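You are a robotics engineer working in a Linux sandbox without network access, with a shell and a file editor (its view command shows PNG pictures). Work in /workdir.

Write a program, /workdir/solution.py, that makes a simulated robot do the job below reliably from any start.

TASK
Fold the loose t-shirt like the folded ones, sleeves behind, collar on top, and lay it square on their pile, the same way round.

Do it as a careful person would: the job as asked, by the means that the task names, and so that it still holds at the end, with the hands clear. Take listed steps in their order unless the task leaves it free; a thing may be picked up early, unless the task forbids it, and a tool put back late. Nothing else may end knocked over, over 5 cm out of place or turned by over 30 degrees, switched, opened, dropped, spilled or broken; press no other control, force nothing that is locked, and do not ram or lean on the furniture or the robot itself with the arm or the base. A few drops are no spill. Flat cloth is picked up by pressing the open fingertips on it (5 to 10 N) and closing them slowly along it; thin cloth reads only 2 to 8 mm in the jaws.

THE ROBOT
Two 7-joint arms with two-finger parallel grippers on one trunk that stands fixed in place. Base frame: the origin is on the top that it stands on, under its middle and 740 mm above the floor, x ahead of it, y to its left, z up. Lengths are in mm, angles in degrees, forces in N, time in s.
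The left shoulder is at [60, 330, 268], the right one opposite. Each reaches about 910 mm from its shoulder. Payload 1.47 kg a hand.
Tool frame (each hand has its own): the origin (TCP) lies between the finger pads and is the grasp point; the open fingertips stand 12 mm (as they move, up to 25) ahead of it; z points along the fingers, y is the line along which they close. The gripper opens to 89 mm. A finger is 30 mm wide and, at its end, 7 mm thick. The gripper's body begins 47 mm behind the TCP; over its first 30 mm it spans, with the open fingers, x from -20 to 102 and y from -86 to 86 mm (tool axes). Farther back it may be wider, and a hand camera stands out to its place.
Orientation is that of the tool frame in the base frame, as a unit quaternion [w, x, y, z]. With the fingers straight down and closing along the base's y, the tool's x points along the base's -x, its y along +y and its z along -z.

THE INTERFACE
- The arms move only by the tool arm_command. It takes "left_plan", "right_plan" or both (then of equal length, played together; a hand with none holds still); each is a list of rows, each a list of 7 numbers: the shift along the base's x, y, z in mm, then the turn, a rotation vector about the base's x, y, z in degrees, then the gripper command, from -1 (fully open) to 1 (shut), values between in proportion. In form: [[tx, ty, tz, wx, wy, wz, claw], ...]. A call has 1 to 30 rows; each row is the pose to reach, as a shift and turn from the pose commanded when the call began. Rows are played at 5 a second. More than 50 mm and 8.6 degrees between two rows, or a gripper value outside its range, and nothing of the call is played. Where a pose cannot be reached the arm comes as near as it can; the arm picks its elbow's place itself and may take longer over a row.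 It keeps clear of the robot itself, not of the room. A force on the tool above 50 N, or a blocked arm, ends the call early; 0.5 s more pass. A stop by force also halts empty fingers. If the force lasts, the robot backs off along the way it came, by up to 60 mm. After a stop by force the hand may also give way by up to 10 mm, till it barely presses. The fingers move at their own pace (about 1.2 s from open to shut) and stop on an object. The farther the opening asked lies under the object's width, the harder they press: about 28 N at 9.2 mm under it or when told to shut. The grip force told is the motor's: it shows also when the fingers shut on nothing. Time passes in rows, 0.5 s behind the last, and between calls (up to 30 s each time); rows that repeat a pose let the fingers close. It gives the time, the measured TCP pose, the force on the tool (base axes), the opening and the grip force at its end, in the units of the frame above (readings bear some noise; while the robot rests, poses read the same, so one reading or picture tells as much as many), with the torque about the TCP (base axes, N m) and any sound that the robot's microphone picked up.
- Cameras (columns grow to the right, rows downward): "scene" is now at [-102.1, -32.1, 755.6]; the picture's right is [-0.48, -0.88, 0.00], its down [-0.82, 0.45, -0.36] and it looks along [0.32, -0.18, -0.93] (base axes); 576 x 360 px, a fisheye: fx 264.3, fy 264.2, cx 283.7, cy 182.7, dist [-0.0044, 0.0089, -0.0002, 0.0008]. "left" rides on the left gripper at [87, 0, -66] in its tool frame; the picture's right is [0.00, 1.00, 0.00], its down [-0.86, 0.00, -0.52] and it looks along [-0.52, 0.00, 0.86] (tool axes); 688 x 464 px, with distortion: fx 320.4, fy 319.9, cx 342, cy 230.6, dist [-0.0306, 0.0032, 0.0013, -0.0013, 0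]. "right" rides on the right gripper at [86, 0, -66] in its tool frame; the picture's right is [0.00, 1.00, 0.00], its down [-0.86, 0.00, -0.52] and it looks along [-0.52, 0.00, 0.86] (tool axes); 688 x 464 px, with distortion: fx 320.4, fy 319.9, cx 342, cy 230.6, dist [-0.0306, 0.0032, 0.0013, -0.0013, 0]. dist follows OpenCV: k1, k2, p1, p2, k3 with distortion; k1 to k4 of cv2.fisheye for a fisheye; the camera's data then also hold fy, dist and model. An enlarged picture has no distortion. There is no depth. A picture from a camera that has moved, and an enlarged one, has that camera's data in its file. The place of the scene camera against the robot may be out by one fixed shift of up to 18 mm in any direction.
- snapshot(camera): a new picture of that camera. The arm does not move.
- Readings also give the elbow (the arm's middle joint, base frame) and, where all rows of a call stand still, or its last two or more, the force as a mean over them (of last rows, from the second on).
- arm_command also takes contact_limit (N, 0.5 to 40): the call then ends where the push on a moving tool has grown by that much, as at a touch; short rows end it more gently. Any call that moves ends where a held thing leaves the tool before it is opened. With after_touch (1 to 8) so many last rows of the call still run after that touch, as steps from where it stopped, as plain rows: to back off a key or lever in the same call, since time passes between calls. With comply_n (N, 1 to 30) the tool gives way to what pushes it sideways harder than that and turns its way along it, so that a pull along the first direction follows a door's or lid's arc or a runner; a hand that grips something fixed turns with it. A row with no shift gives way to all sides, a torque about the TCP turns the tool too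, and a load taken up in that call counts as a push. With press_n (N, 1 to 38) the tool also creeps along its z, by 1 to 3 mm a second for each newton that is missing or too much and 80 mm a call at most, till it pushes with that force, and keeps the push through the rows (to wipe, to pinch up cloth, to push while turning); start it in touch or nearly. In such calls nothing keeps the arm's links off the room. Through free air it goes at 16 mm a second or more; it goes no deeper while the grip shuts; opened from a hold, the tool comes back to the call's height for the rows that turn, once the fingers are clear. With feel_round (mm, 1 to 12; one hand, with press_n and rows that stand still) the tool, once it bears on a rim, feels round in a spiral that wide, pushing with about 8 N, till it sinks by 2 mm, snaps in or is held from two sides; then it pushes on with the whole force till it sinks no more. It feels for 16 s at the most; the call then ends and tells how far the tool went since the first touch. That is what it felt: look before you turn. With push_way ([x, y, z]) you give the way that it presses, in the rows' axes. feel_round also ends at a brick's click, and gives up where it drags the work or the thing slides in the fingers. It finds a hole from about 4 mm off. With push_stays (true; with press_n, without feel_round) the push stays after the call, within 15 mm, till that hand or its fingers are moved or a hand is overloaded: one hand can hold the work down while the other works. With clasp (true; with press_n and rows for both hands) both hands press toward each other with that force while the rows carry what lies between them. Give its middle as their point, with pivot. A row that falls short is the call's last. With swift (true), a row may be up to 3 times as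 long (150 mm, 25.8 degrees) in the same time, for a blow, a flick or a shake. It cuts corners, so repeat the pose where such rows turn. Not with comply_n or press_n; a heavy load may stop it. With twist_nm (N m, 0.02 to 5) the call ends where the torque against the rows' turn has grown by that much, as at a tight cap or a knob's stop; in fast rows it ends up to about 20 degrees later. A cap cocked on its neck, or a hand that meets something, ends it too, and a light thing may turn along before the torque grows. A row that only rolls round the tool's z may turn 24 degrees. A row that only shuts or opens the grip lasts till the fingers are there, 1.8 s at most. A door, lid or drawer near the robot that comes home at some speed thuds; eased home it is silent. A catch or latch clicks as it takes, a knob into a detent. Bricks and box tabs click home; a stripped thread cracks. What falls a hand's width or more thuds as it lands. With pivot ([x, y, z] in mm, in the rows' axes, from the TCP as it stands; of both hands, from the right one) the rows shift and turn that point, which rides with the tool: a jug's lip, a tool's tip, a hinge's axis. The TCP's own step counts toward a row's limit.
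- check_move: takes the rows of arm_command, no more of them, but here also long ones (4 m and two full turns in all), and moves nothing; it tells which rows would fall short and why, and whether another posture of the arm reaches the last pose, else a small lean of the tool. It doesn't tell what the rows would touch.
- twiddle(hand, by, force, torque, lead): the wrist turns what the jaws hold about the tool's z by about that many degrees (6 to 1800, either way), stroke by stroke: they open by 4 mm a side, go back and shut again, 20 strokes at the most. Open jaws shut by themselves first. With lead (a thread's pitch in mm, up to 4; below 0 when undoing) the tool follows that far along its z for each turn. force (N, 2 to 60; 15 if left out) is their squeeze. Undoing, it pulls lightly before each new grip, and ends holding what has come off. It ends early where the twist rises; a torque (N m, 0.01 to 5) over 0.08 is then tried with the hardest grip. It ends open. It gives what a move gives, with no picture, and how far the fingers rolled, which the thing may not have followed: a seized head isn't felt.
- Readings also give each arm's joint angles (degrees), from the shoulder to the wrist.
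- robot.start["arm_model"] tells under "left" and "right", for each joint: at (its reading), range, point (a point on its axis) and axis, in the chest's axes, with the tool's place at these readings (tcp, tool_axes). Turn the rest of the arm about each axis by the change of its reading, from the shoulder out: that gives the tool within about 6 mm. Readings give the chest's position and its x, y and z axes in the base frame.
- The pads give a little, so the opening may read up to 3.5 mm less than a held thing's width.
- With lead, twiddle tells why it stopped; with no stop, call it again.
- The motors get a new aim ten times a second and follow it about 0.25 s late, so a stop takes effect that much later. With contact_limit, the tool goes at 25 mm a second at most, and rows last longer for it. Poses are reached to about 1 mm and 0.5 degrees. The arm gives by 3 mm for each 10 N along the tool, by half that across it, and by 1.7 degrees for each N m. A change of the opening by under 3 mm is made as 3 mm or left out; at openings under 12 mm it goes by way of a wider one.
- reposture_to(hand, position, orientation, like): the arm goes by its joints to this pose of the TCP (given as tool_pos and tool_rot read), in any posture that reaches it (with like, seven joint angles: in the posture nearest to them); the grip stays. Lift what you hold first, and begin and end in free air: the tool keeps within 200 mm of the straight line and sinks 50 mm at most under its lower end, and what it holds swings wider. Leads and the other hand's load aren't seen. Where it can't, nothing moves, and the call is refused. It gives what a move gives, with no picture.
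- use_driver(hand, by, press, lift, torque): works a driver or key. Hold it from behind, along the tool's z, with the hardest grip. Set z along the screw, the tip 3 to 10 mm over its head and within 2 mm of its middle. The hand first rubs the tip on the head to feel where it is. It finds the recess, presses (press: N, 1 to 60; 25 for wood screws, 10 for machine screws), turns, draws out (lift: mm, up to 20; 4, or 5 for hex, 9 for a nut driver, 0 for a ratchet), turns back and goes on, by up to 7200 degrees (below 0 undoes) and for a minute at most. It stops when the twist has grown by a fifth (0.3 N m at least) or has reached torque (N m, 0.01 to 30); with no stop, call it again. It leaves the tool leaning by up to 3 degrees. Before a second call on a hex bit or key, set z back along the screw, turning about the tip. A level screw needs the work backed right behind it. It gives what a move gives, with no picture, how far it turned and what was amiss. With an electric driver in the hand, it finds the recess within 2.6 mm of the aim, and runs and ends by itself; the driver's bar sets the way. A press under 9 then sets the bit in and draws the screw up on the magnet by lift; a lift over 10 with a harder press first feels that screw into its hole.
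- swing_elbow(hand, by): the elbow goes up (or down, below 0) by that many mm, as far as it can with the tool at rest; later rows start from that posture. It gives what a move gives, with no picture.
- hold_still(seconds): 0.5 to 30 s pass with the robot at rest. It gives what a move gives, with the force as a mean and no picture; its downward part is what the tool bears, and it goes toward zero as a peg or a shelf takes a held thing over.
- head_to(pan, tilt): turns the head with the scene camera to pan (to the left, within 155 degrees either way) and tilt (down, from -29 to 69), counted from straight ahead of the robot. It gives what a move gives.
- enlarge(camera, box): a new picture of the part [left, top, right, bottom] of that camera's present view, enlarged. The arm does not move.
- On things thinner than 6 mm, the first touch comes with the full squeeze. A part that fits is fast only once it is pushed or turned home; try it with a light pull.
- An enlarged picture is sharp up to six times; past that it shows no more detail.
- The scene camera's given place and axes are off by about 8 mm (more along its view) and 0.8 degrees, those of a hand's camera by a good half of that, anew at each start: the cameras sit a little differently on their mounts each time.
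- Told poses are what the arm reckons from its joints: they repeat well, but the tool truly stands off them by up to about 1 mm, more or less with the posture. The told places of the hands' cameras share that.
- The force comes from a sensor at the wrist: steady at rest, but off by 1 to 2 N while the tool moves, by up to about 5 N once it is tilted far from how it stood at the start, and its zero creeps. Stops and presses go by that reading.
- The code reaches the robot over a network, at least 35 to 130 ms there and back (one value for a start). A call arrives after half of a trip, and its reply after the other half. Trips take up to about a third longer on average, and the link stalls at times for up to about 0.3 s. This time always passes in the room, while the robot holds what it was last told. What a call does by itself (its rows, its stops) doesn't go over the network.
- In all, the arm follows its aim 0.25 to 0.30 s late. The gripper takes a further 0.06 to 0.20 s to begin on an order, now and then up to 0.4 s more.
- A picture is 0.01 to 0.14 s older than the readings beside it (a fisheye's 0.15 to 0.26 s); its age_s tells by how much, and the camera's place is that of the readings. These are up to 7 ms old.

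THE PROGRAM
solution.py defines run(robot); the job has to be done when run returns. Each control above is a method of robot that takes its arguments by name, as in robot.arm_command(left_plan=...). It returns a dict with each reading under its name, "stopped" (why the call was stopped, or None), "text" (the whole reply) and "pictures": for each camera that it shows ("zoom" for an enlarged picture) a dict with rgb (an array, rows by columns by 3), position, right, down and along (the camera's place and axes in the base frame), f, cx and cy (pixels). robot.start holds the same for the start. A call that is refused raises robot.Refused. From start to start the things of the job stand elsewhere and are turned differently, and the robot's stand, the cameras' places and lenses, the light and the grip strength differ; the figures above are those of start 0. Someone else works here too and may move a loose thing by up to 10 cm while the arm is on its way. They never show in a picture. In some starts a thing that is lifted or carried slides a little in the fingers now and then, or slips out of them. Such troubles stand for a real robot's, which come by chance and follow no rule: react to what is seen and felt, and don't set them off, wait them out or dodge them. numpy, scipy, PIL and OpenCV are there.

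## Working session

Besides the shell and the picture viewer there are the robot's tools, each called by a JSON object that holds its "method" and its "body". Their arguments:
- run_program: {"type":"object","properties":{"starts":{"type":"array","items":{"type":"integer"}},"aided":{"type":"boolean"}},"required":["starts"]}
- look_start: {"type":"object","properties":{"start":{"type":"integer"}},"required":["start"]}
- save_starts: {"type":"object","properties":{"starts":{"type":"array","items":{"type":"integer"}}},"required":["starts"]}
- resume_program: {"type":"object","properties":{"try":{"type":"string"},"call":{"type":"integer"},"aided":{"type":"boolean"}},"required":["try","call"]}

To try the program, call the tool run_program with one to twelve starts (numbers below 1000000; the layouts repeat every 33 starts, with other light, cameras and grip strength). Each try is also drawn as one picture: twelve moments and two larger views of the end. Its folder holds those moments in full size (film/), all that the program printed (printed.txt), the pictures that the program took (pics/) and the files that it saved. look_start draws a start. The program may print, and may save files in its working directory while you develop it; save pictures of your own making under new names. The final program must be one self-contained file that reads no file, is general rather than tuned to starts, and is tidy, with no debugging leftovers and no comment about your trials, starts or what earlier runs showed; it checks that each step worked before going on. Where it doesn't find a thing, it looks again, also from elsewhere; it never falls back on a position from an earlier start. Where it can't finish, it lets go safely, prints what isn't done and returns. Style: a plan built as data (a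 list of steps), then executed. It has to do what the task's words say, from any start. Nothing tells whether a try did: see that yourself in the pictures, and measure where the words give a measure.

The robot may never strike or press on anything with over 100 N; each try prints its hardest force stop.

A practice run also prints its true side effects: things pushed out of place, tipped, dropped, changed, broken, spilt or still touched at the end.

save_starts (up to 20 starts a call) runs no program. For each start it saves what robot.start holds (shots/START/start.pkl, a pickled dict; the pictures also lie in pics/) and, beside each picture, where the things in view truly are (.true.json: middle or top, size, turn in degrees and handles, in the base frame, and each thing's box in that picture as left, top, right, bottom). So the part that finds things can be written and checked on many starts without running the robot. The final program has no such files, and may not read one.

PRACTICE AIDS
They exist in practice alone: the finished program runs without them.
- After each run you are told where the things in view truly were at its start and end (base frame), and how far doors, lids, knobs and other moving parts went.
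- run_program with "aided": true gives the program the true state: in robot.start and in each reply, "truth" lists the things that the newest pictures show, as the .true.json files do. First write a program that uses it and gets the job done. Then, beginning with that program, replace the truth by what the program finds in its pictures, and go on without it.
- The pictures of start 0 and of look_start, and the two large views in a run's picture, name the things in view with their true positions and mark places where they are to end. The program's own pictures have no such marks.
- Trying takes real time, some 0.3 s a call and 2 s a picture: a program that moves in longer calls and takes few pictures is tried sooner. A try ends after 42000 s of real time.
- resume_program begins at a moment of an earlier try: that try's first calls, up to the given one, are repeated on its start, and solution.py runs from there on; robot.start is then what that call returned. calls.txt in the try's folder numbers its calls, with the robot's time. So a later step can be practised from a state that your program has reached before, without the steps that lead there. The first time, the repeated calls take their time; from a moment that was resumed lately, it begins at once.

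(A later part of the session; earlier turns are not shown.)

View /workdir/view/m0.png

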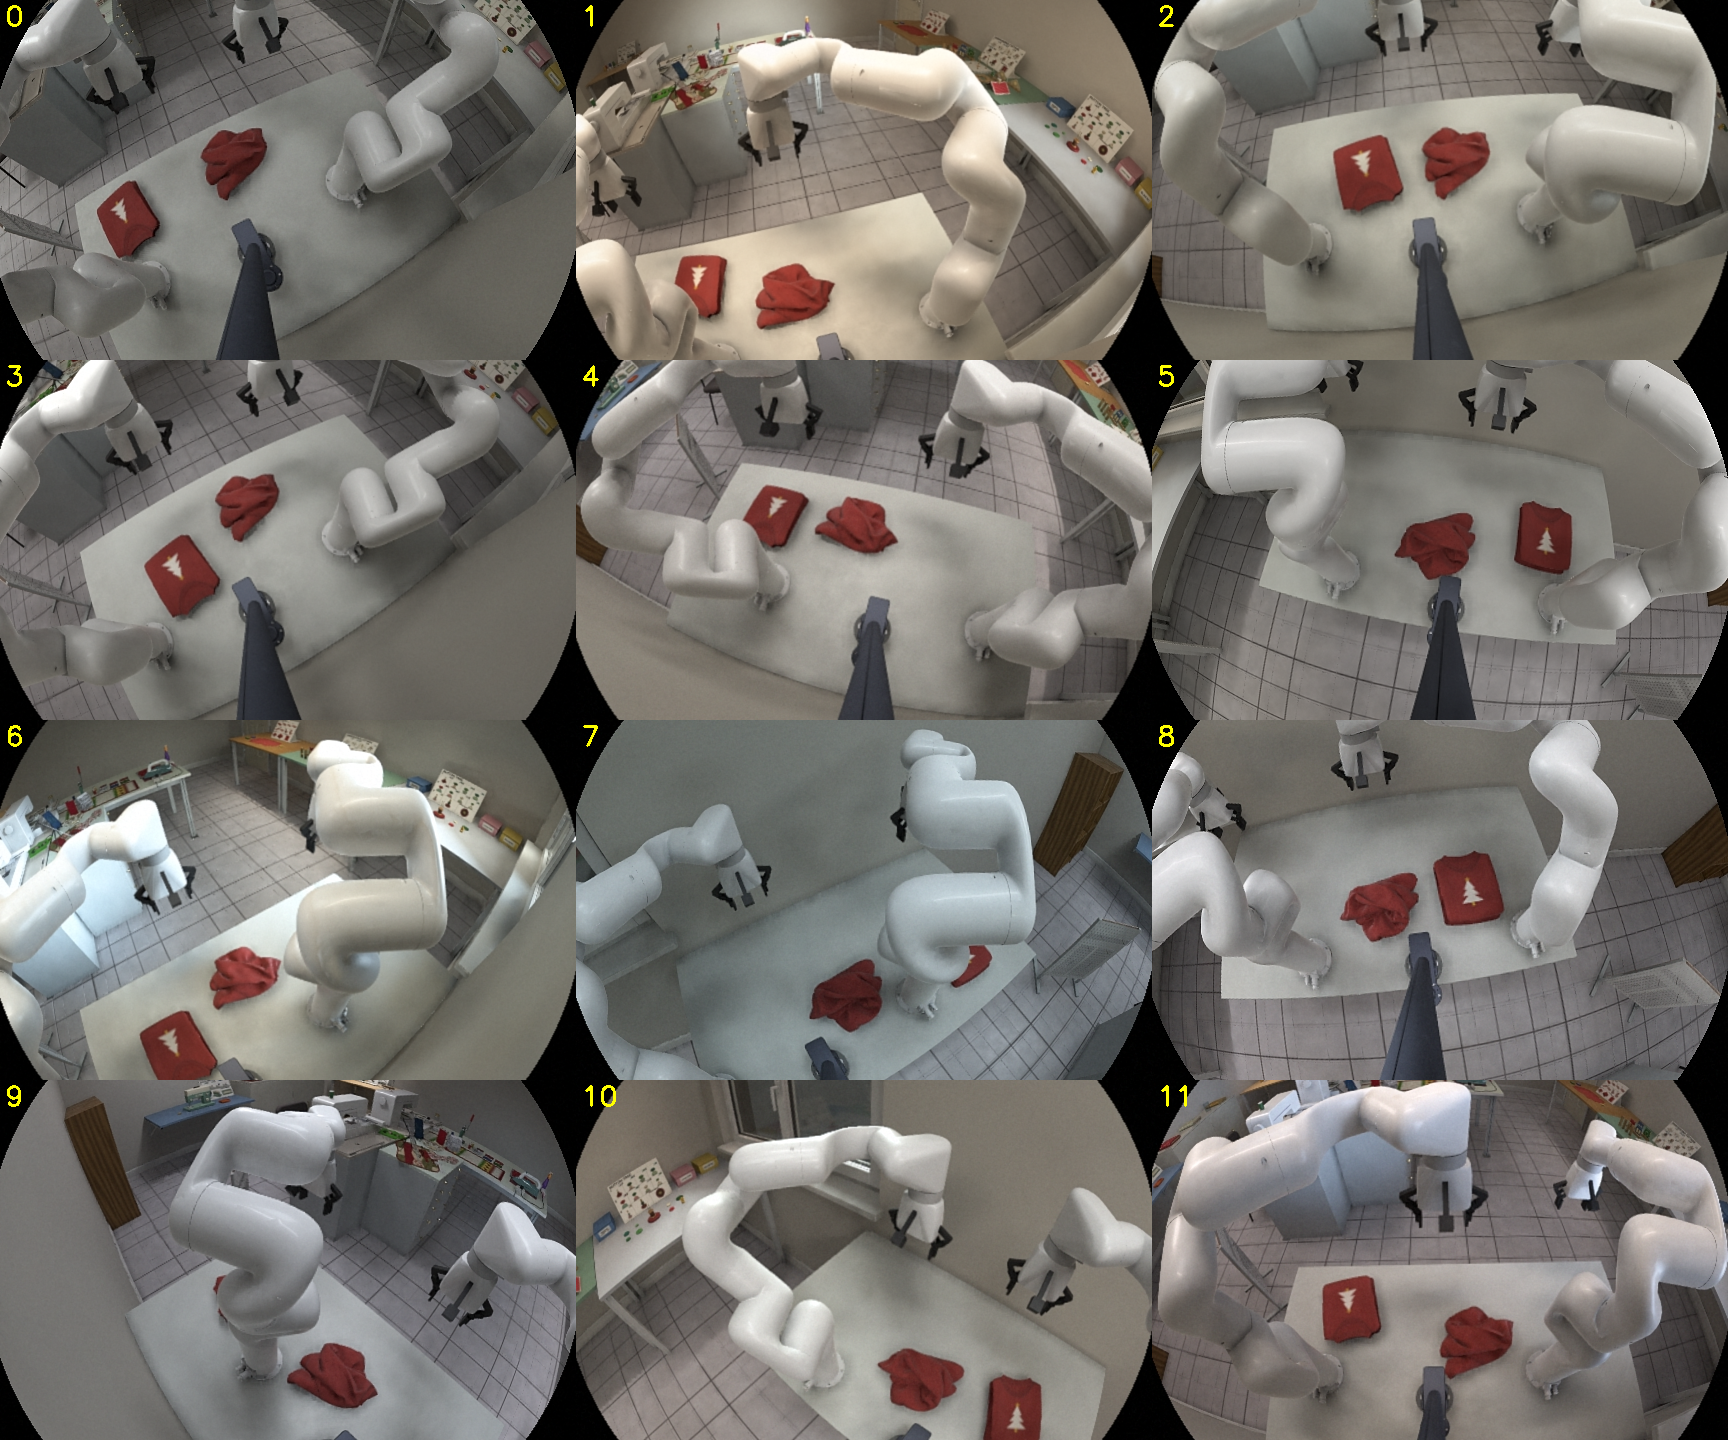

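View /workdir/view/m1.png

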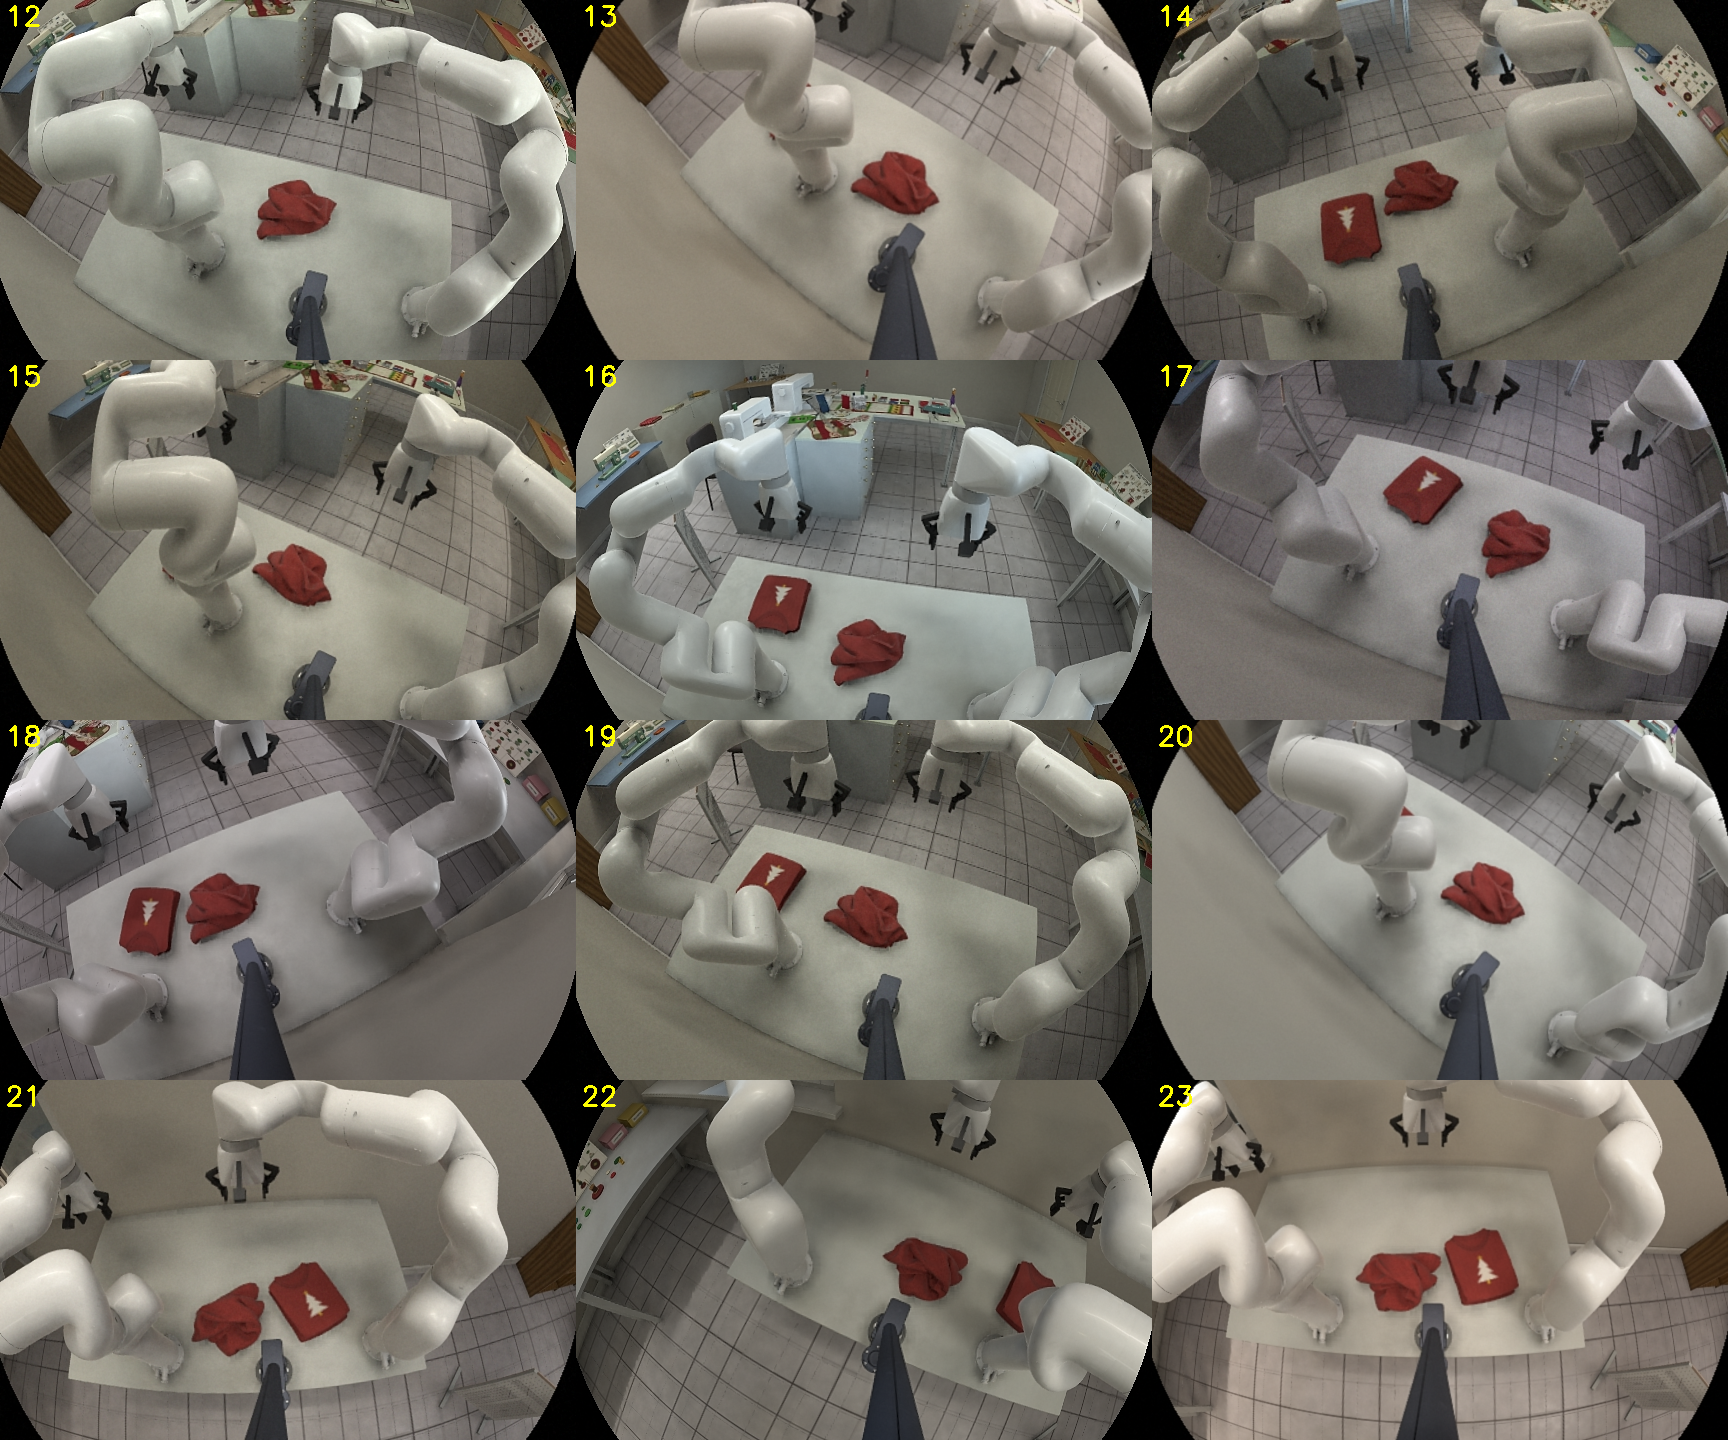

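View /workdir/view/m2.png

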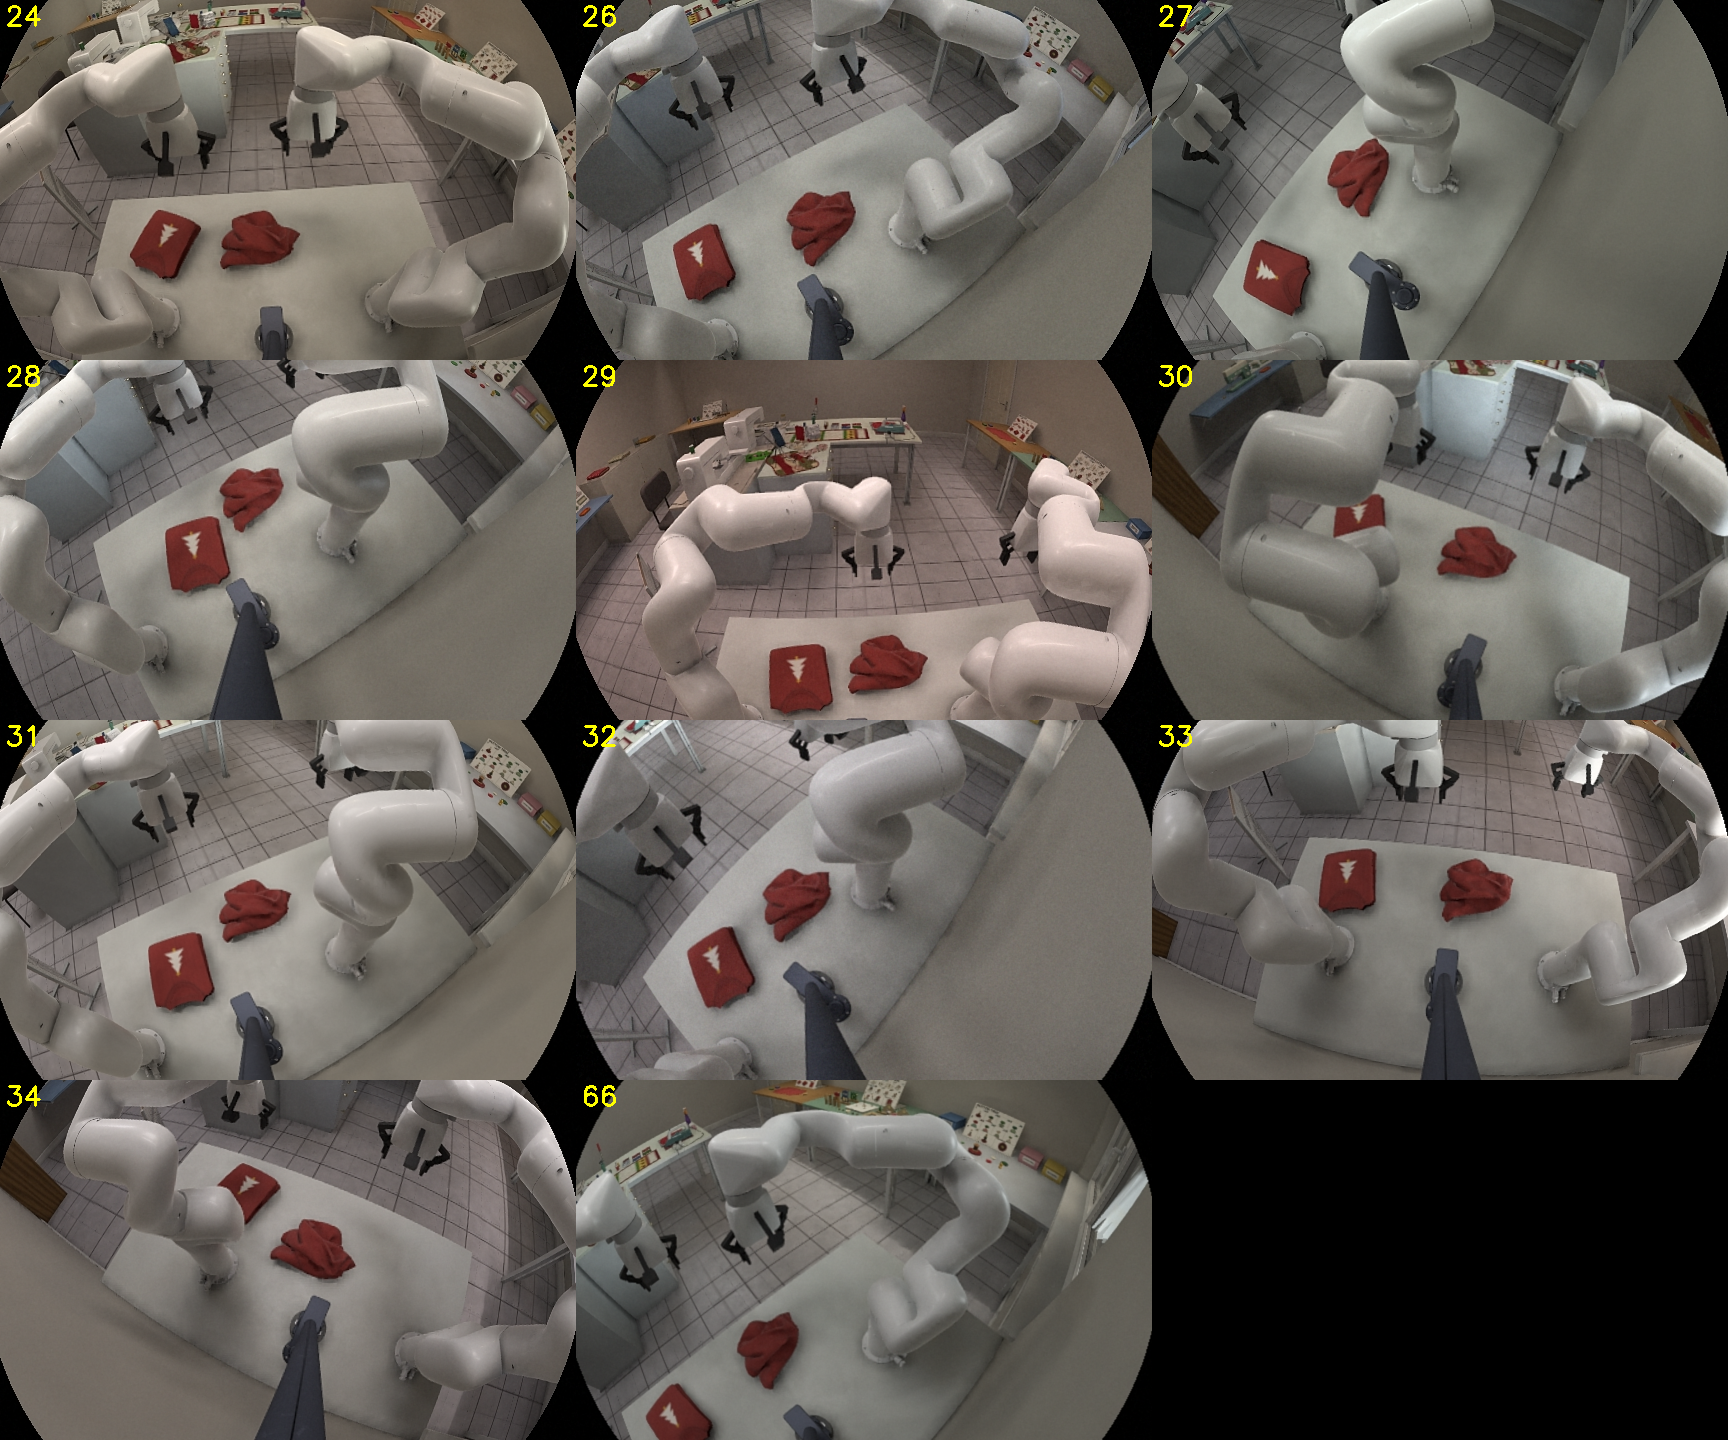

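View /workdir/view/m0.png

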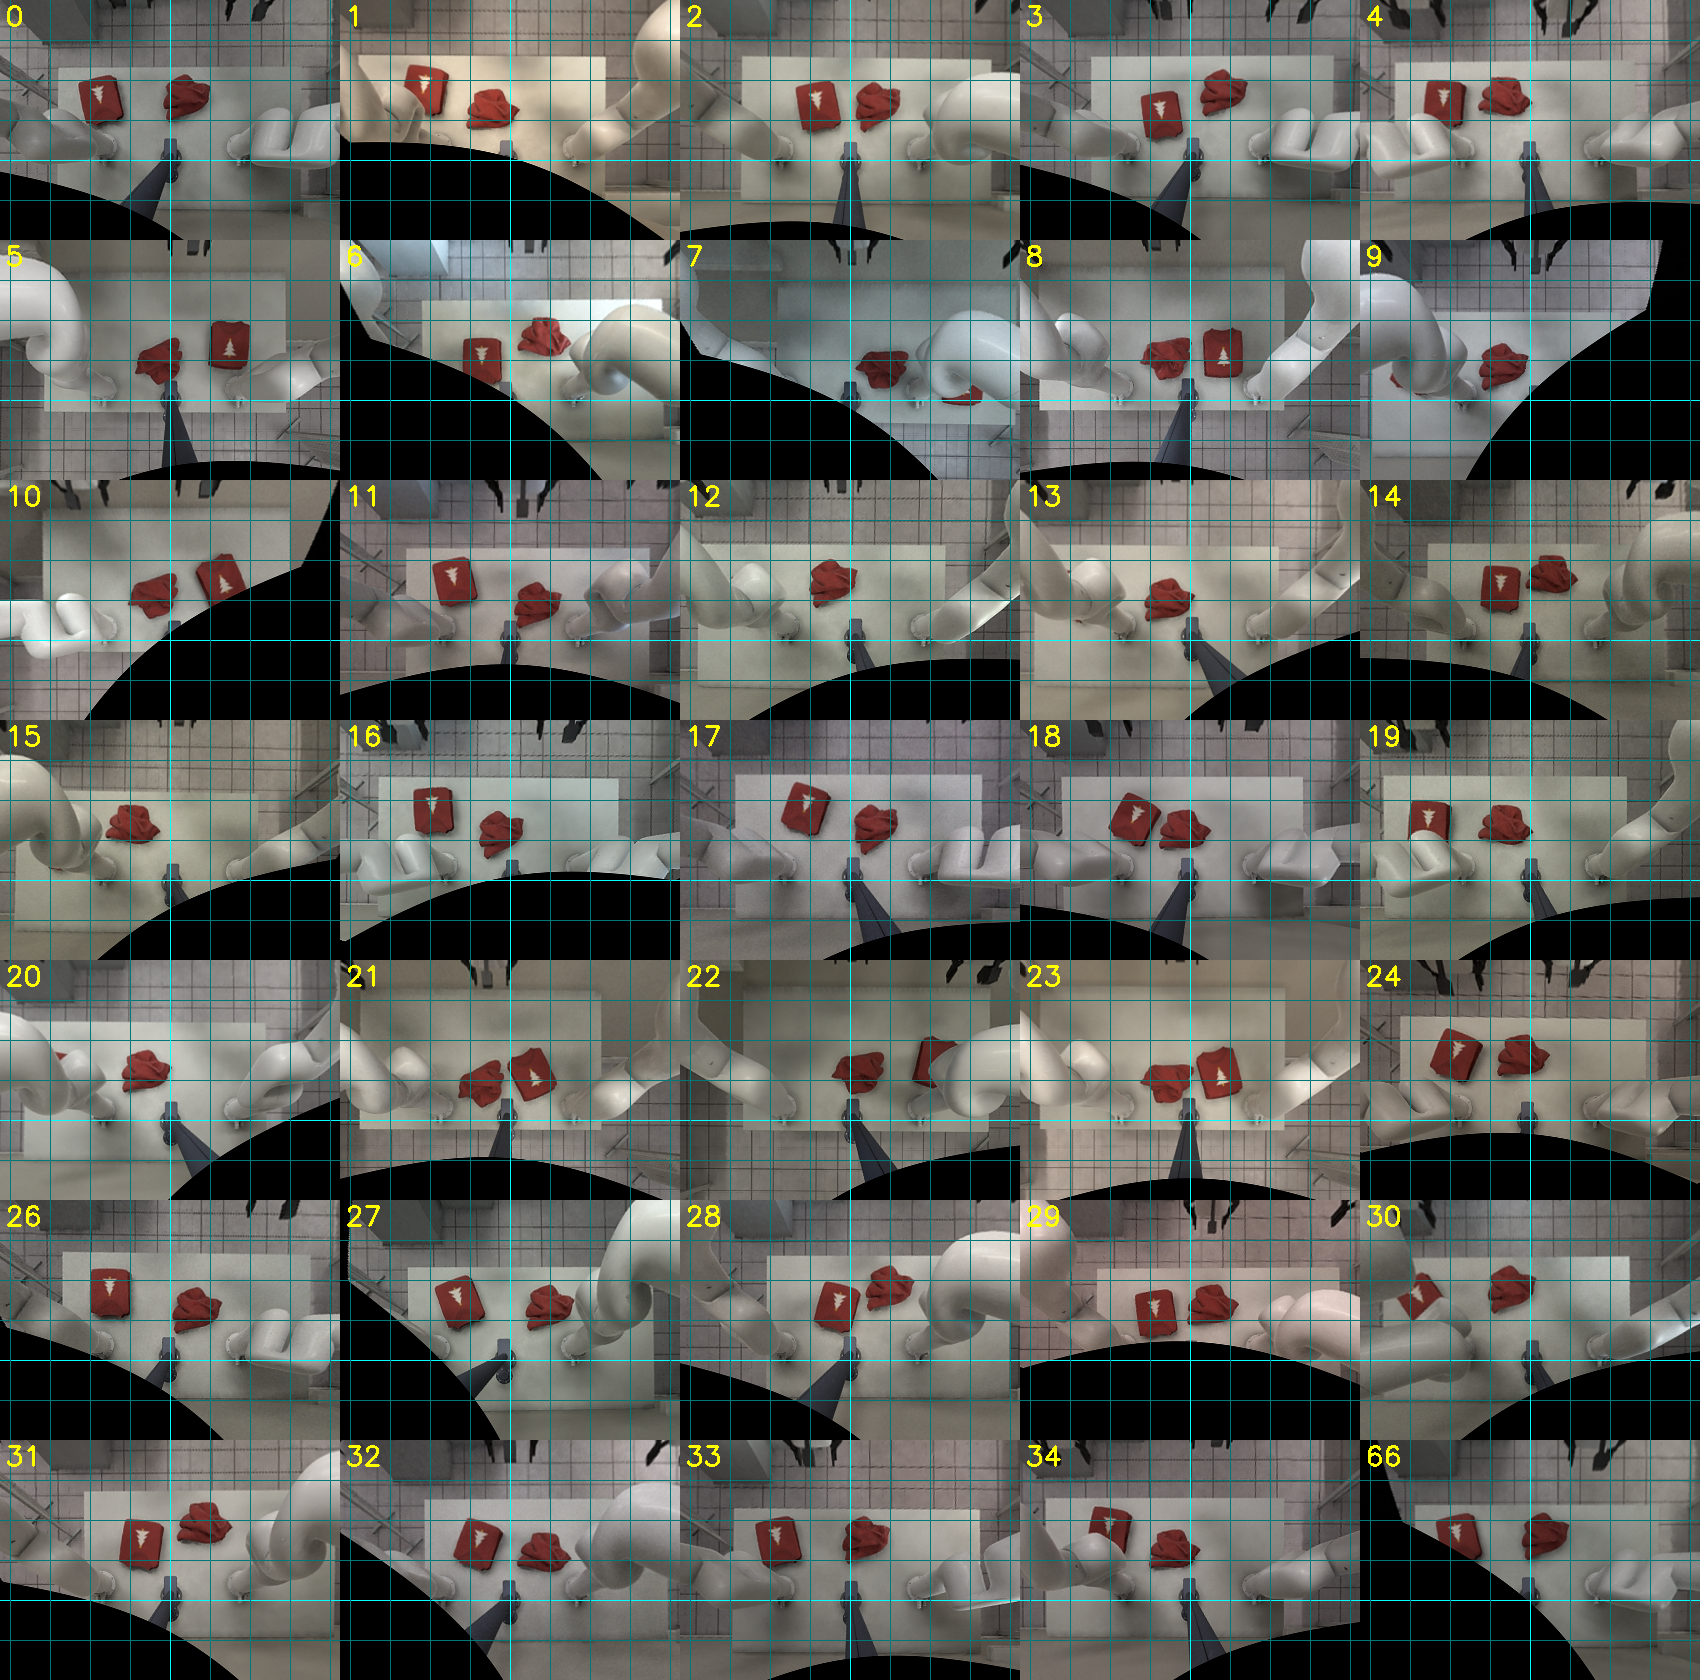

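{"method": "look_start", "body": {"start": 5}}

```text
time: 0.0
left_tool_pos: [461.4, 368.4, 358.4]
left_tool_rot: [0.0, 0.001, 1.0, 0.0]
left_force: [0.0, 0.0, 0.0]
left_wrist_torque: [0.0, 0.0, 0.0]
left_finger_gap: 88.7
left_finger_force: 0.1
left_joint angles: [-73.8, -27.8, 52.4, 109.4, 21.8, 88.6, 154.5]
left_elbow: [70.1, 214.0, 542.0]
right_tool_pos: [388.6, -44.3, 328.9]
right_tool_rot: [-0.001, 0.0, 1.0, 0.0]
right_force: [0.0, 0.0, 0.0]
right_wrist_torque: [0.0, 0.0, 0.0]
right_finger_gap: 88.7
right_finger_force: 0.0
right_joint angles: [37.1, -8.5, 3.6, 109.5, 0.6, 79.0, -139.5]
right_elbow: [65.1, -321.9, 565.9]
chest position: [-0.1, -0.1, 268.2]
chest axes: [[1.0, -0.0004, 0.0], [0.0004, 1.0, 0.0], [0.0, 0.0, 1.0]]
head pan, tilt: [9.3, 68.8]
pictures: runs/003_start5/pics/000_scene.png, runs/003_start5/pics/000_right.png, runs/003_start5/pics/000_left.png
```

```bash
cd /workdir; cat > dev/base0.py <<'E'
import time, pickle
import numpy as np, cv2
from scipy.spatial.transform import Rotation as Rot, Slerp
HANDS=('left','right')
def down(yaw=0.,tilt=0.,roll=0.):
    return Rot.from_euler('z',yaw,degrees=True)*Rot.from_euler('y',180+tilt,degrees=True)*Rot.from_euler('x',roll,degrees=True)
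def claw(gap): return float(np.clip(1-2*gap/89.,-1,1))
class R:
    def __init__(s,robot):
        s.r=robot; s.last=robot.start; s.g={h:claw(s.last[h+'_finger_gap']) if s.last[h+'_finger_force']<10 else 1. for h in HANDS}
    def pos(s,h): return np.array(s.last[h+'_tool_pos'],float)
    def rot(s,h):
        q=s.last[h+'_tool_rot']; return Rot.from_quat([q[1],q[2],q[3],q[0]])
    def call(s,name,**k):
        t=time.time(); o=getattr(s.r,name)(**k)
        if 'left_tool_pos' in o: s.last=o
        L=s.last
        print(f"{name} real {time.time()-t:.1f} t={L['time']} stop={o.get('stopped')} pics={list(o.get('pictures',{}))}",*[f"{h[0]}:{L[h+'_tool_pos']} F{L[h+'_force']} gap {L[h+'_finger_gap']}" for h in HANDS])
        return o
    def go(s,step=45.,**k):
        T={h:k.pop(h) for h in HANDS if h in k}
        n=1
        for h,(p,r,*g) in T.items():
            n=max(n,np.linalg.norm(np.array(p)-s.pos(h))/step,np.degrees((r*s.rot(h).inv()).magnitude())/8.)
            if g: s.g[h]=g[0]
        n=int(np.ceil(n)); m=min(n,30)
        P={}
        for h,(p,r,*g) in T.items():
            d=np.array(p)-s.pos(h); w=(r*s.rot(h).inv()).as_rotvec(degrees=True)
            P[h+'_plan']=[[*map(float,d*i/n),*map(float,w*i/n),s.g[h]] for i in range(1,m+1)]
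        o=s.call('arm_command',**P,**k)
        if m<n and not o['stopped']: return s.go(step,**T,**k)
        return o
E
cat dev/base0.py > solution.py; cat >> solution.py <<'E'
def run(robot):
    r=R(robot)
    print(robot.start.get('truth'))
    o=r.call('head_to',pan=0,tilt=62); print(o['text'])
    o=r.go(right=([290,-61,200],down(0,25)),left=([280,341,220],down(0,25))); print(o['text']); print(o.keys())
    for c in ['scene','left','right']: o=r.call('snapshot',camera=c)
    print(o['text'])
    o=r.call('enlarge',camera='scene',box=[150,100,430,280]); print(o['text'],{k:(v if k!='rgb' else v.shape) for k,v in o['pictures']['zoom'].items()})
    o=r.call('enlarge',camera='right',box=[150,80,540,400]); print(o['text'],{k:(v if k!='rgb' else v.shape) for k,v in o['pictures']['zoom'].items()})
    o=r.call('enlarge',camera='left',box=[150,80,540,400])
    o=r.go(right=([290,-61,120],down(0,0)),left=([300,341,300],down(0,0)))
    o=r.go(right=([290,-61,30],down(0,0)),step=20)
    o=r.go(right=([290,-61,30],down(0,0),1.))
    o=r.go(right=([300,-61,550],down(0,0),1.))
    o=r.call('head_to',pan=0,tilt=50)
    o=r.call('snapshot',camera='scene'); print(o.get('truth'))
    o=r.call('enlarge',camera='scene',box=[150,30,430,300])
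E
```

```text
(no output)
```

{"method": "run_program", "body": {"starts": [0], "aided": true}}

```text
start 0: the program ran to its end; ended at 14 s after 15 calls; force stops 0; side effects: tee is still touched; picture: runs/004_start0/film.png
truly, at the start (base frame, mm): embroidered red t-shirt middle [293.0, -61.0, 26.0], its own corners (two of the hem, then the upper outer ends) [[275.0, -58.0, 1.0], [318.0, -109.0, 1.0], [345.0, -141.0, 5.0], [216.0, 0.0, 1.0]], the middle of its top edge [313.0, -175.0, 1.0], 24% lying open; folded red t-shirt middle [274.0, 341.0, 31.0], turned 103.0 degrees; folded red t-shirt middle [275.0, 331.0, 10.0], turned 100.0 degrees
truly, at the end (base frame, mm): embroidered red t-shirt middle [297.0, -60.0, 502.0], its own corners (two of the hem, then the upper outer ends) [[277.0, -62.0, 503.0], [320.0, -61.0, 446.0], [350.0, -92.0, 459.0], [231.0, -42.0, 454.0]], the middle of its top edge [311.0, -119.0, 427.0], 16% lying open; folded red t-shirt middle [274.0, 341.0, 31.0], turned 103.0 degrees; folded red t-shirt middle [275.0, 331.0, 10.0], turned 100.0 degrees
, -1.e+00,  0.e+00]), 'down': array([-8.834e-01, -3.000e-04, -4.687e-01]), 'along': array([ 4.687e-01,  2.000e-04, -8.834e-01]), 'f': 465.4, 'cx': 271.9, 'cy': 271.4, 'age_s': 0.167, 'rgb': (576, 576, 3)}
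enlarge real 0.4 t=4.3 stop=None pics=['zoom'] l:[280.5, 340.8, 219.9] F[0.1, -0.3, -0.5] gap 88.8 r:[289.9, -61.3, 200.0] F[-0.1, 0.3, -0.1] gap 88.8
1.40 times; it has an f, cx and cy of its own {'position': array([239.5, -60.1, 296.1]), 'right': array([-0.0013,  1.    ,  0.003 ]), 'down': array([0.9943, 0.0011, 0.1068]), 'along': array([ 0.1068,  0.0031, -0.9943]), 'f': 449.2, 'cx': 338.7, 'cy': 216.3, 'age_s': 0.115, 'rgb': (459, 688, 3)}
enlarge real 0.4 t=4.3 stop=None pics=['zoom'] l:[280.5, 340.8, 219.9] F[0.1, -0.3, -0.5] gap 88.8 r:[289.9, -61.3, 200.0] F[-0.1, 0.3, -0.1] gap 88.8
arm_command real 0.7 t=6.5 stop=None pics=[] l:[299.3, 340.4, 300.3] F[-0.1, -0.2, -0.1] gap 88.8 r:[289.5, -60.7, 119.4] F[0.0, 0.0, 0.2] gap 88.8
arm_command real 6.4 t=8.2 stop=None pics=[] l:[299.5, 340.4, 300.2] F[-0.1, -0.2, -0.1] gap 88.8 r:[291.7, -60.6, 31.4] F[0.1, 0.0, 3.6] gap 88.8
arm_command real 16.7 t=9.9 stop=None pics=[] l:[299.4, 340.4, 300.2] F[-0.1, -0.2, -0.2] gap 88.8 r:[293.1, -58.7, 36.0] F[-0.8, -3.5, 23.6] gap 42.0
arm_command real 39.8 t=12.9 stop=None pics=[] l:[299.5, 340.4, 300.2] F[-0.1, -0.2, -0.2] gap 88.8 r:[295.2, -63.0, 543.0] F[0.1, 0.6, -0.8] gap 16.4
head_to real 16.4 t=14.1 stop=None pics=[] l:[299.4, 340.5, 300.2] F[-0.2, -0.1, -0.3] gap 88.8 r:[296.3, -63.9, 543.5] F[-0.1, 0.0, -0.7] gap 16.4
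snapshot real 1.4 t=14.1 stop=None pics=['scene'] l:[299.4, 340.5, 300.2] F[-0.2, -0.1, -0.3] gap 88.8 r:[296.3, -63.9, 543.5] F[-0.1, 0.0, -0.7] gap 16.4
[{'name': 'embroidered red t-shirt', 'centre': [297.0, -60.0, 502.0], 'corners': [[223.0, 0.0, 475.0], [220.0, -89.0, 520.0], [399.0, -96.0, 477.0], [387.0, -27.0, 493.0]], 'top_z': 562.0, 'own_corners': [[277.0, -62.0, 503.0], [320.0, -62.0, 446.0], [350.0, -92.0, 459.0], [231.0, -42.0, 454.0]], 'lies_open': 0.16, 'neck': [311.0, -120.0, 428.0]}, {'name': 'folded red t-shirt', 'centre': [274.0, 341.0, 31.0], 'size': [189.0, 229.0, 21.0], 'yaw': 103.0, 'tilt': 0, 'foot_top_z': [21.0, 42.0]}, {'name': 'folded red t-shirt', 'centre': [275.0, 331.0, 10.0], 'size': [189.0, 229.0, 21.0], 'yaw': 100.0, 'tilt': 0, 'foot_top_z': [-2.0, 22.0]}]
enlarge real 2.1 t=14.1 stop=None pics=['zoom'] l:[299.4, 340.5, 300.2] F[-0.2, -0.1, -0.3] gap 88.8 r:[296.3, -63.9, 543.5] F[-0.1, 0.0, -0.7] gap 16.4
```

```bash
cd /workdir; ls -R runs | head -80
```

```text
runs:
003_start5
004_start0

runs/003_start5:
pics

runs/003_start5/pics:
000_left.json
000_left.png
000_right.json
000_right.png
000_scene.json
000_scene.png

runs/004_start0:
calls.txt
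film
film.png
pics
printed.txt
solution.py

runs/004_start0/film:
00_0s.png
01_0s.png
02_4s.png
03_4s.png
04_4s.png
05_10s.png
06_10s.png
07_14s.png
08_14s.png
09_14s.png
10_14s.png
11_14s.png

runs/004_start0/pics:
000_left.json
000_left.png
000_right.json
000_right.png
000_scene.json
000_scene.png
003_scene.json
003_scene.png
004_left.json
004_left.png
005_right.json
005_right.png
006_zoom.json
006_zoom.png
007_zoom.json
007_zoom.png
008_zoom.json
008_zoom.png
015_scene.json
015_scene.png
016_zoom.json
016_zoom.png
```

```bash
cd /workdir; cat runs/004_start0/printed.txt | cut -c1-600 | head -80; cat runs/004_start0/calls.txt | cut -c1-300
```

```text
[{'name': 'embroidered red t-shirt', 'centre': [293.0, -61.0, 26.0], 'corners': [[349.0, 24.0, 23.0], [181.0, 12.0, 7.0], [278.0, -175.0, 8.0], [409.0, -78.0, 6.0]], 'top_z': 73.0, 'own_corners': [[275.0, -58.0, 1.0], [318.0, -109.0, 1.0], [345.0, -141.0, 5.0], [216.0, 0.0, 1.0]], 'lies_open': 0.24, 'neck': [313.0, -175.0, 1.0]}, {'name': 'folded red t-shirt', 'centre': [274.0, 341.0, 31.0], 'size': [189.0, 229.0, 21.0], 'yaw': 103.0, 'tilt': 0, 'foot_top_z': [21.0, 42.0]}, {'name': 'folded red t-shirt', 'centre': [275.0, 331.0, 10.0], 'size': [189.0, 229.0, 21.0], 'yaw': 100.0, 'tilt': 0, 'fo
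head_to real 0.6 t=1.4 stop=None pics=[] l:[380.6, 94.6, 343.0] F[0.0, 0.0, 0.0] gap 88.8 r:[400.5, -231.5, 288.4] F[-0.1, 0.1, -0.1] gap 88.8
time: 1.4
left_tool_pos: [380.6, 94.6, 343.0]
left_tool_rot: [-0.001, -0.004, 1.0, 0.0]
left_force: [0.0, 0.0, 0.0]
left_wrist_torque: [-0.01, -0.01, 0.0]
left_finger_gap: 88.8
left_finger_force: 0.1
left_joint angles: [48.4, -15.9, -10.3, 114.2, -2.8, 81.6, -140.7]
left_elbow: [47.2, 359.2, 564.1]
right_tool_pos: [400.5, -231.5, 288.4]
right_tool_rot: [0.0, 0.001, 1.0, 0.0]
right_force: [-0.1, 0.1, -0.1]
right_wrist_torque: [0.0, -0.01, 0.0]
right_finger_gap: 88.8
right_finger_force: 0.0
right_joint angles: [76.8, -38.9, -46.2, 128.9, -27.3, 81.2, -137.8]
right_elbow: [61.1, -490.0, 519.0]
chest position: [-0.0, 0.0, 268.0]
chest axes: [[1.0, 0.0, 0.0], [0.0, 1.0, 0.0], [0.0, 0.0, 1.0]]
head pan, tilt: [0.0, 62.1]
arm_command real 1.2 t=4.3 stop=None pics=[] l:[280.5, 340.8, 219.9] F[0.1, -0.3, -0.5] gap 88.8 r:[289.9, -61.3, 200.0] F[-0.1, 0.3, -0.1] gap 88.8
time: 4.3
left_tool_pos: [280.5, 340.8, 219.9]
left_tool_rot: [-0.215, 0.002, 0.977, 0.0]
left_force: [0.1, -0.3, -0.5]
left_wrist_torque: [0.06, 0.03, -0.02]
left_finger_gap: 88.8
left_finger_force: 0.1
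left_joint angles: [35.0, -32.6, -31.8, 142.2, -11.9, 91.5, -166.8]
left_elbow: [-22.9, 422.0, 539.0]
right_tool_pos: [289.9, -61.3, 200.0]
right_tool_rot: [-0.217, 0.0, 0.976, 0.001]
right_force: [-0.1, 0.3, -0.1]
right_wrist_torque: [-0.03, -0.03, 0.02]
right_finger_gap: 88.8
right_finger_force: 0.0
right_joint angles: [100.3, -10.6, -58.4, 127.4, 8.3, 76.6, -139.4]
right_elbow: [109.2, -348.8, 561.1]
left joints allow a turn about the tool's z of: [80.0, -360.0]
right joints allow a turn about the tool's z of: [320.0, -100.0]
chest position: [-0.0, 0.0, 268.0]
chest axes: [[1.0, 0.0, 0.0], [0.0, 1.0, 0.0], [0.0, 0.0, 1.0]]
head pan, tilt: [0.0, 62.1]
dict_keys(['stopped', 'text', 'time', 'left_tool_pos', 'left_tool_rot', 'left_force', 'left_wrist_torque', 'left_finger_gap', 'left_finger_force', 'left_joint angles', 'left_elbow', 'right_tool_pos', 'right_tool_rot', 'right_force', 'right_wrist_torque', 'right_finger_gap', 'right_finger_force', 'right_joint angles', 'right_elbow', "left joints allow a turn about the tool's z of", "right joints allow a turn about the tool's z of", 'chest position', 'chest axes', 'head pan, tilt', 'truth', 'pictures'])
snapshot real 0.6 t=4.3 stop=None pics=['scene'] l:[280.5, 340.8, 219.9] F[0.1, -0.3, -0.5] gap 88.8 r:[289.9, -61.3, 200.0] F[-0.1, 0.3, -0.1] gap 88.8
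snapshot real 0.4 t=4.3 stop=None pics=['left'] l:[280.5, 340.8, 219.9] F[0.1, -0.3, -0.5] gap 88.8 r:[289.9, -61.3, 200.0] F[-0.1, 0.3, -0.1] gap 88.8
snapshot real 0.5 t=4.3 stop=None pics=['right'] l:[280.5, 340.8, 219.9] F[0.1, -0.3, -0.5] gap 88.8 r:[289.9, -61.3, 200.0] F[-0.1, 0.3, -0.1] gap 88.8
taken
enlarge real 0.5 t=4.3 stop=None pics=['zoom'] l:[280.5, 340.8, 219.9] F[0.1, -0.3, -0.5] gap 88.8 r:[289.9, -61.3, 200.0] F[-0.1, 0.3, -0.1] gap 88.8
1.76 times; it has an f, cx and cy of its own {'position': array([-82.4,   0. , 764.1]), 'right': array([ 3.e-04, -1.e+00,  0.e+00]), 'down': array([-8.834e-01, -3.000e-04, -4.687e-01]), 'along': array([ 4.687e-01,  2.000e-04, -8.834e-01]), 'f': 465.4, 'cx': 271.9, 'cy': 271.4, 'age_s': 0.167, 'rgb': (576, 576, 3)}
enlarge real 0.4 t=4.3 stop=None pics=['zoom'] l:[280.5, 340.8, 219.9] F[0.1, -0.3, -0.5] gap 88.8 r:[289.9, -61.3, 200.0] F[-0.1, 0.3, -0.1] gap 88.8
1.40 times; it has an f, cx and cy of its own {'position': array([239.5, -60.1, 296.1]), 'right': array([-0.0013,  1.    ,  0.003 ]), 'down': array([0.9943, 0.0011, 0.1068]), 'along': array([ 0.1068,  0.0031, -0.9943]), 'f': 449.2, 'cx': 338.7, 'cy': 216.3, 'age_s': 0.115, 'rgb': (459, 688, 3)}
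enlarge real 0.4 t=4.3 stop=None pics=['zoom'] l:[280.5, 340.8, 219.9] F[0.1, -0.3, -0.5] gap 88.8 r:[289.9, -61.3, 200.0] F[-0.1, 0.3, -0.1] gap 88.8
arm_command real 0.7 t=6.5 stop=None pics=[] l:[299.3, 340.4, 300.3] F[-0.1, -0.2, -0.1] gap 88.8 r:[289.5, -60.7, 119.4] F[0.0, 0.0, 0.2] gap 88.8
arm_command real 6.4 t=8.2 stop=None pics=[] l:[299.5, 340.4, 300.2] F[-0.1, -0.2, -0.1] gap 88.8 r:[291.7, -60.6, 31.4] F[0.1, 0.0, 3.6] gap 88.8
arm_command real 16.7 t=9.9 stop=None pics=[] l:[299.4, 340.4, 300.2] F[-0.1, -0.2, -0.2] gap 88.8 r:[293.1, -58.7, 36.0] F[-0.8, -3.5, 23.6] gap 42.0
arm_command real 39.8 t=12.9 stop=None pics=[] l:[299.5, 340.4, 300.2] F[-0.1, -0.2, -0.2] gap 88.8 r:[295.2, -63.0, 543.0] F[0.1, 0.6, -0.8] gap 16.4
head_to real 16.4 t=14.1 stop=None pics=[] l:[299.4, 340.5, 300.2] F[-0.2, -0.1, -0.3] gap 88.8 r:[296.3, -63.9, 543.5] F[-0.1, 0.0, -0.7] gap 16.4
snapshot real 1.4 t=14.1 stop=None pics=['scene'] l:[299.4, 340.5, 300.2] F[-0.2, -0.1, -0.3] gap 88.8 r:[296.3, -63.9, 543.5] F[-0.1, 0.0, -0.7] gap 16.4
[{'name': 'embroidered red t-shirt', 'centre': [297.0, -60.0, 502.0], 'corners': [[223.0, 0.0, 475.0], [220.0, -89.0, 520.0], [399.0, -96.0, 477.0], [387.0, -27.0, 493.0]], 'top_z': 562.0, 'own_corners': [[277.0, -62.0, 503.0], [320.0, -62.0, 446.0], [350.0, -92.0, 459.0], [231.0, -42.0, 454.0]], 'lies_open': 0.16, 'neck': [311.0, -120.0, 428.0]}, {'name': 'folded red t-shirt', 'centre': [274.0, 341.0, 31.0], 'size': [189.0, 229.0, 21.0], 'yaw': 103.0, 'tilt': 0, 'foot_top_z': [21.0, 42.0]}, {'name': 'folded red t-shirt', 'centre': [275.0, 331.0, 10.0], 'size': [189.0, 229.0, 21.0], 'yaw': 100
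enlarge real 2.1 t=14.1 stop=None pics=['zoom'] l:[299.4, 340.5, 300.2] F[-0.2, -0.1, -0.3] gap 88.8 r:[296.3, -63.9, 543.5] F[-0.1, 0.0, -0.7] gap 16.4
1 1.4 s head_to
2 4.3 s arm_command
3 4.4 s snapshot
4 4.4 s snapshot
5 4.7 s snapshot
6 4.7 s enlarge
7 4.8 s enlarge
8 4.8 s enlarge
9 6.5 s arm_command
10 8.2 s arm_command
11 9.9 s arm_command
12 12.9 s arm_command
13 14.1 s head_to
14 14.2 s snapshot
15 14.2 s enlarge
```

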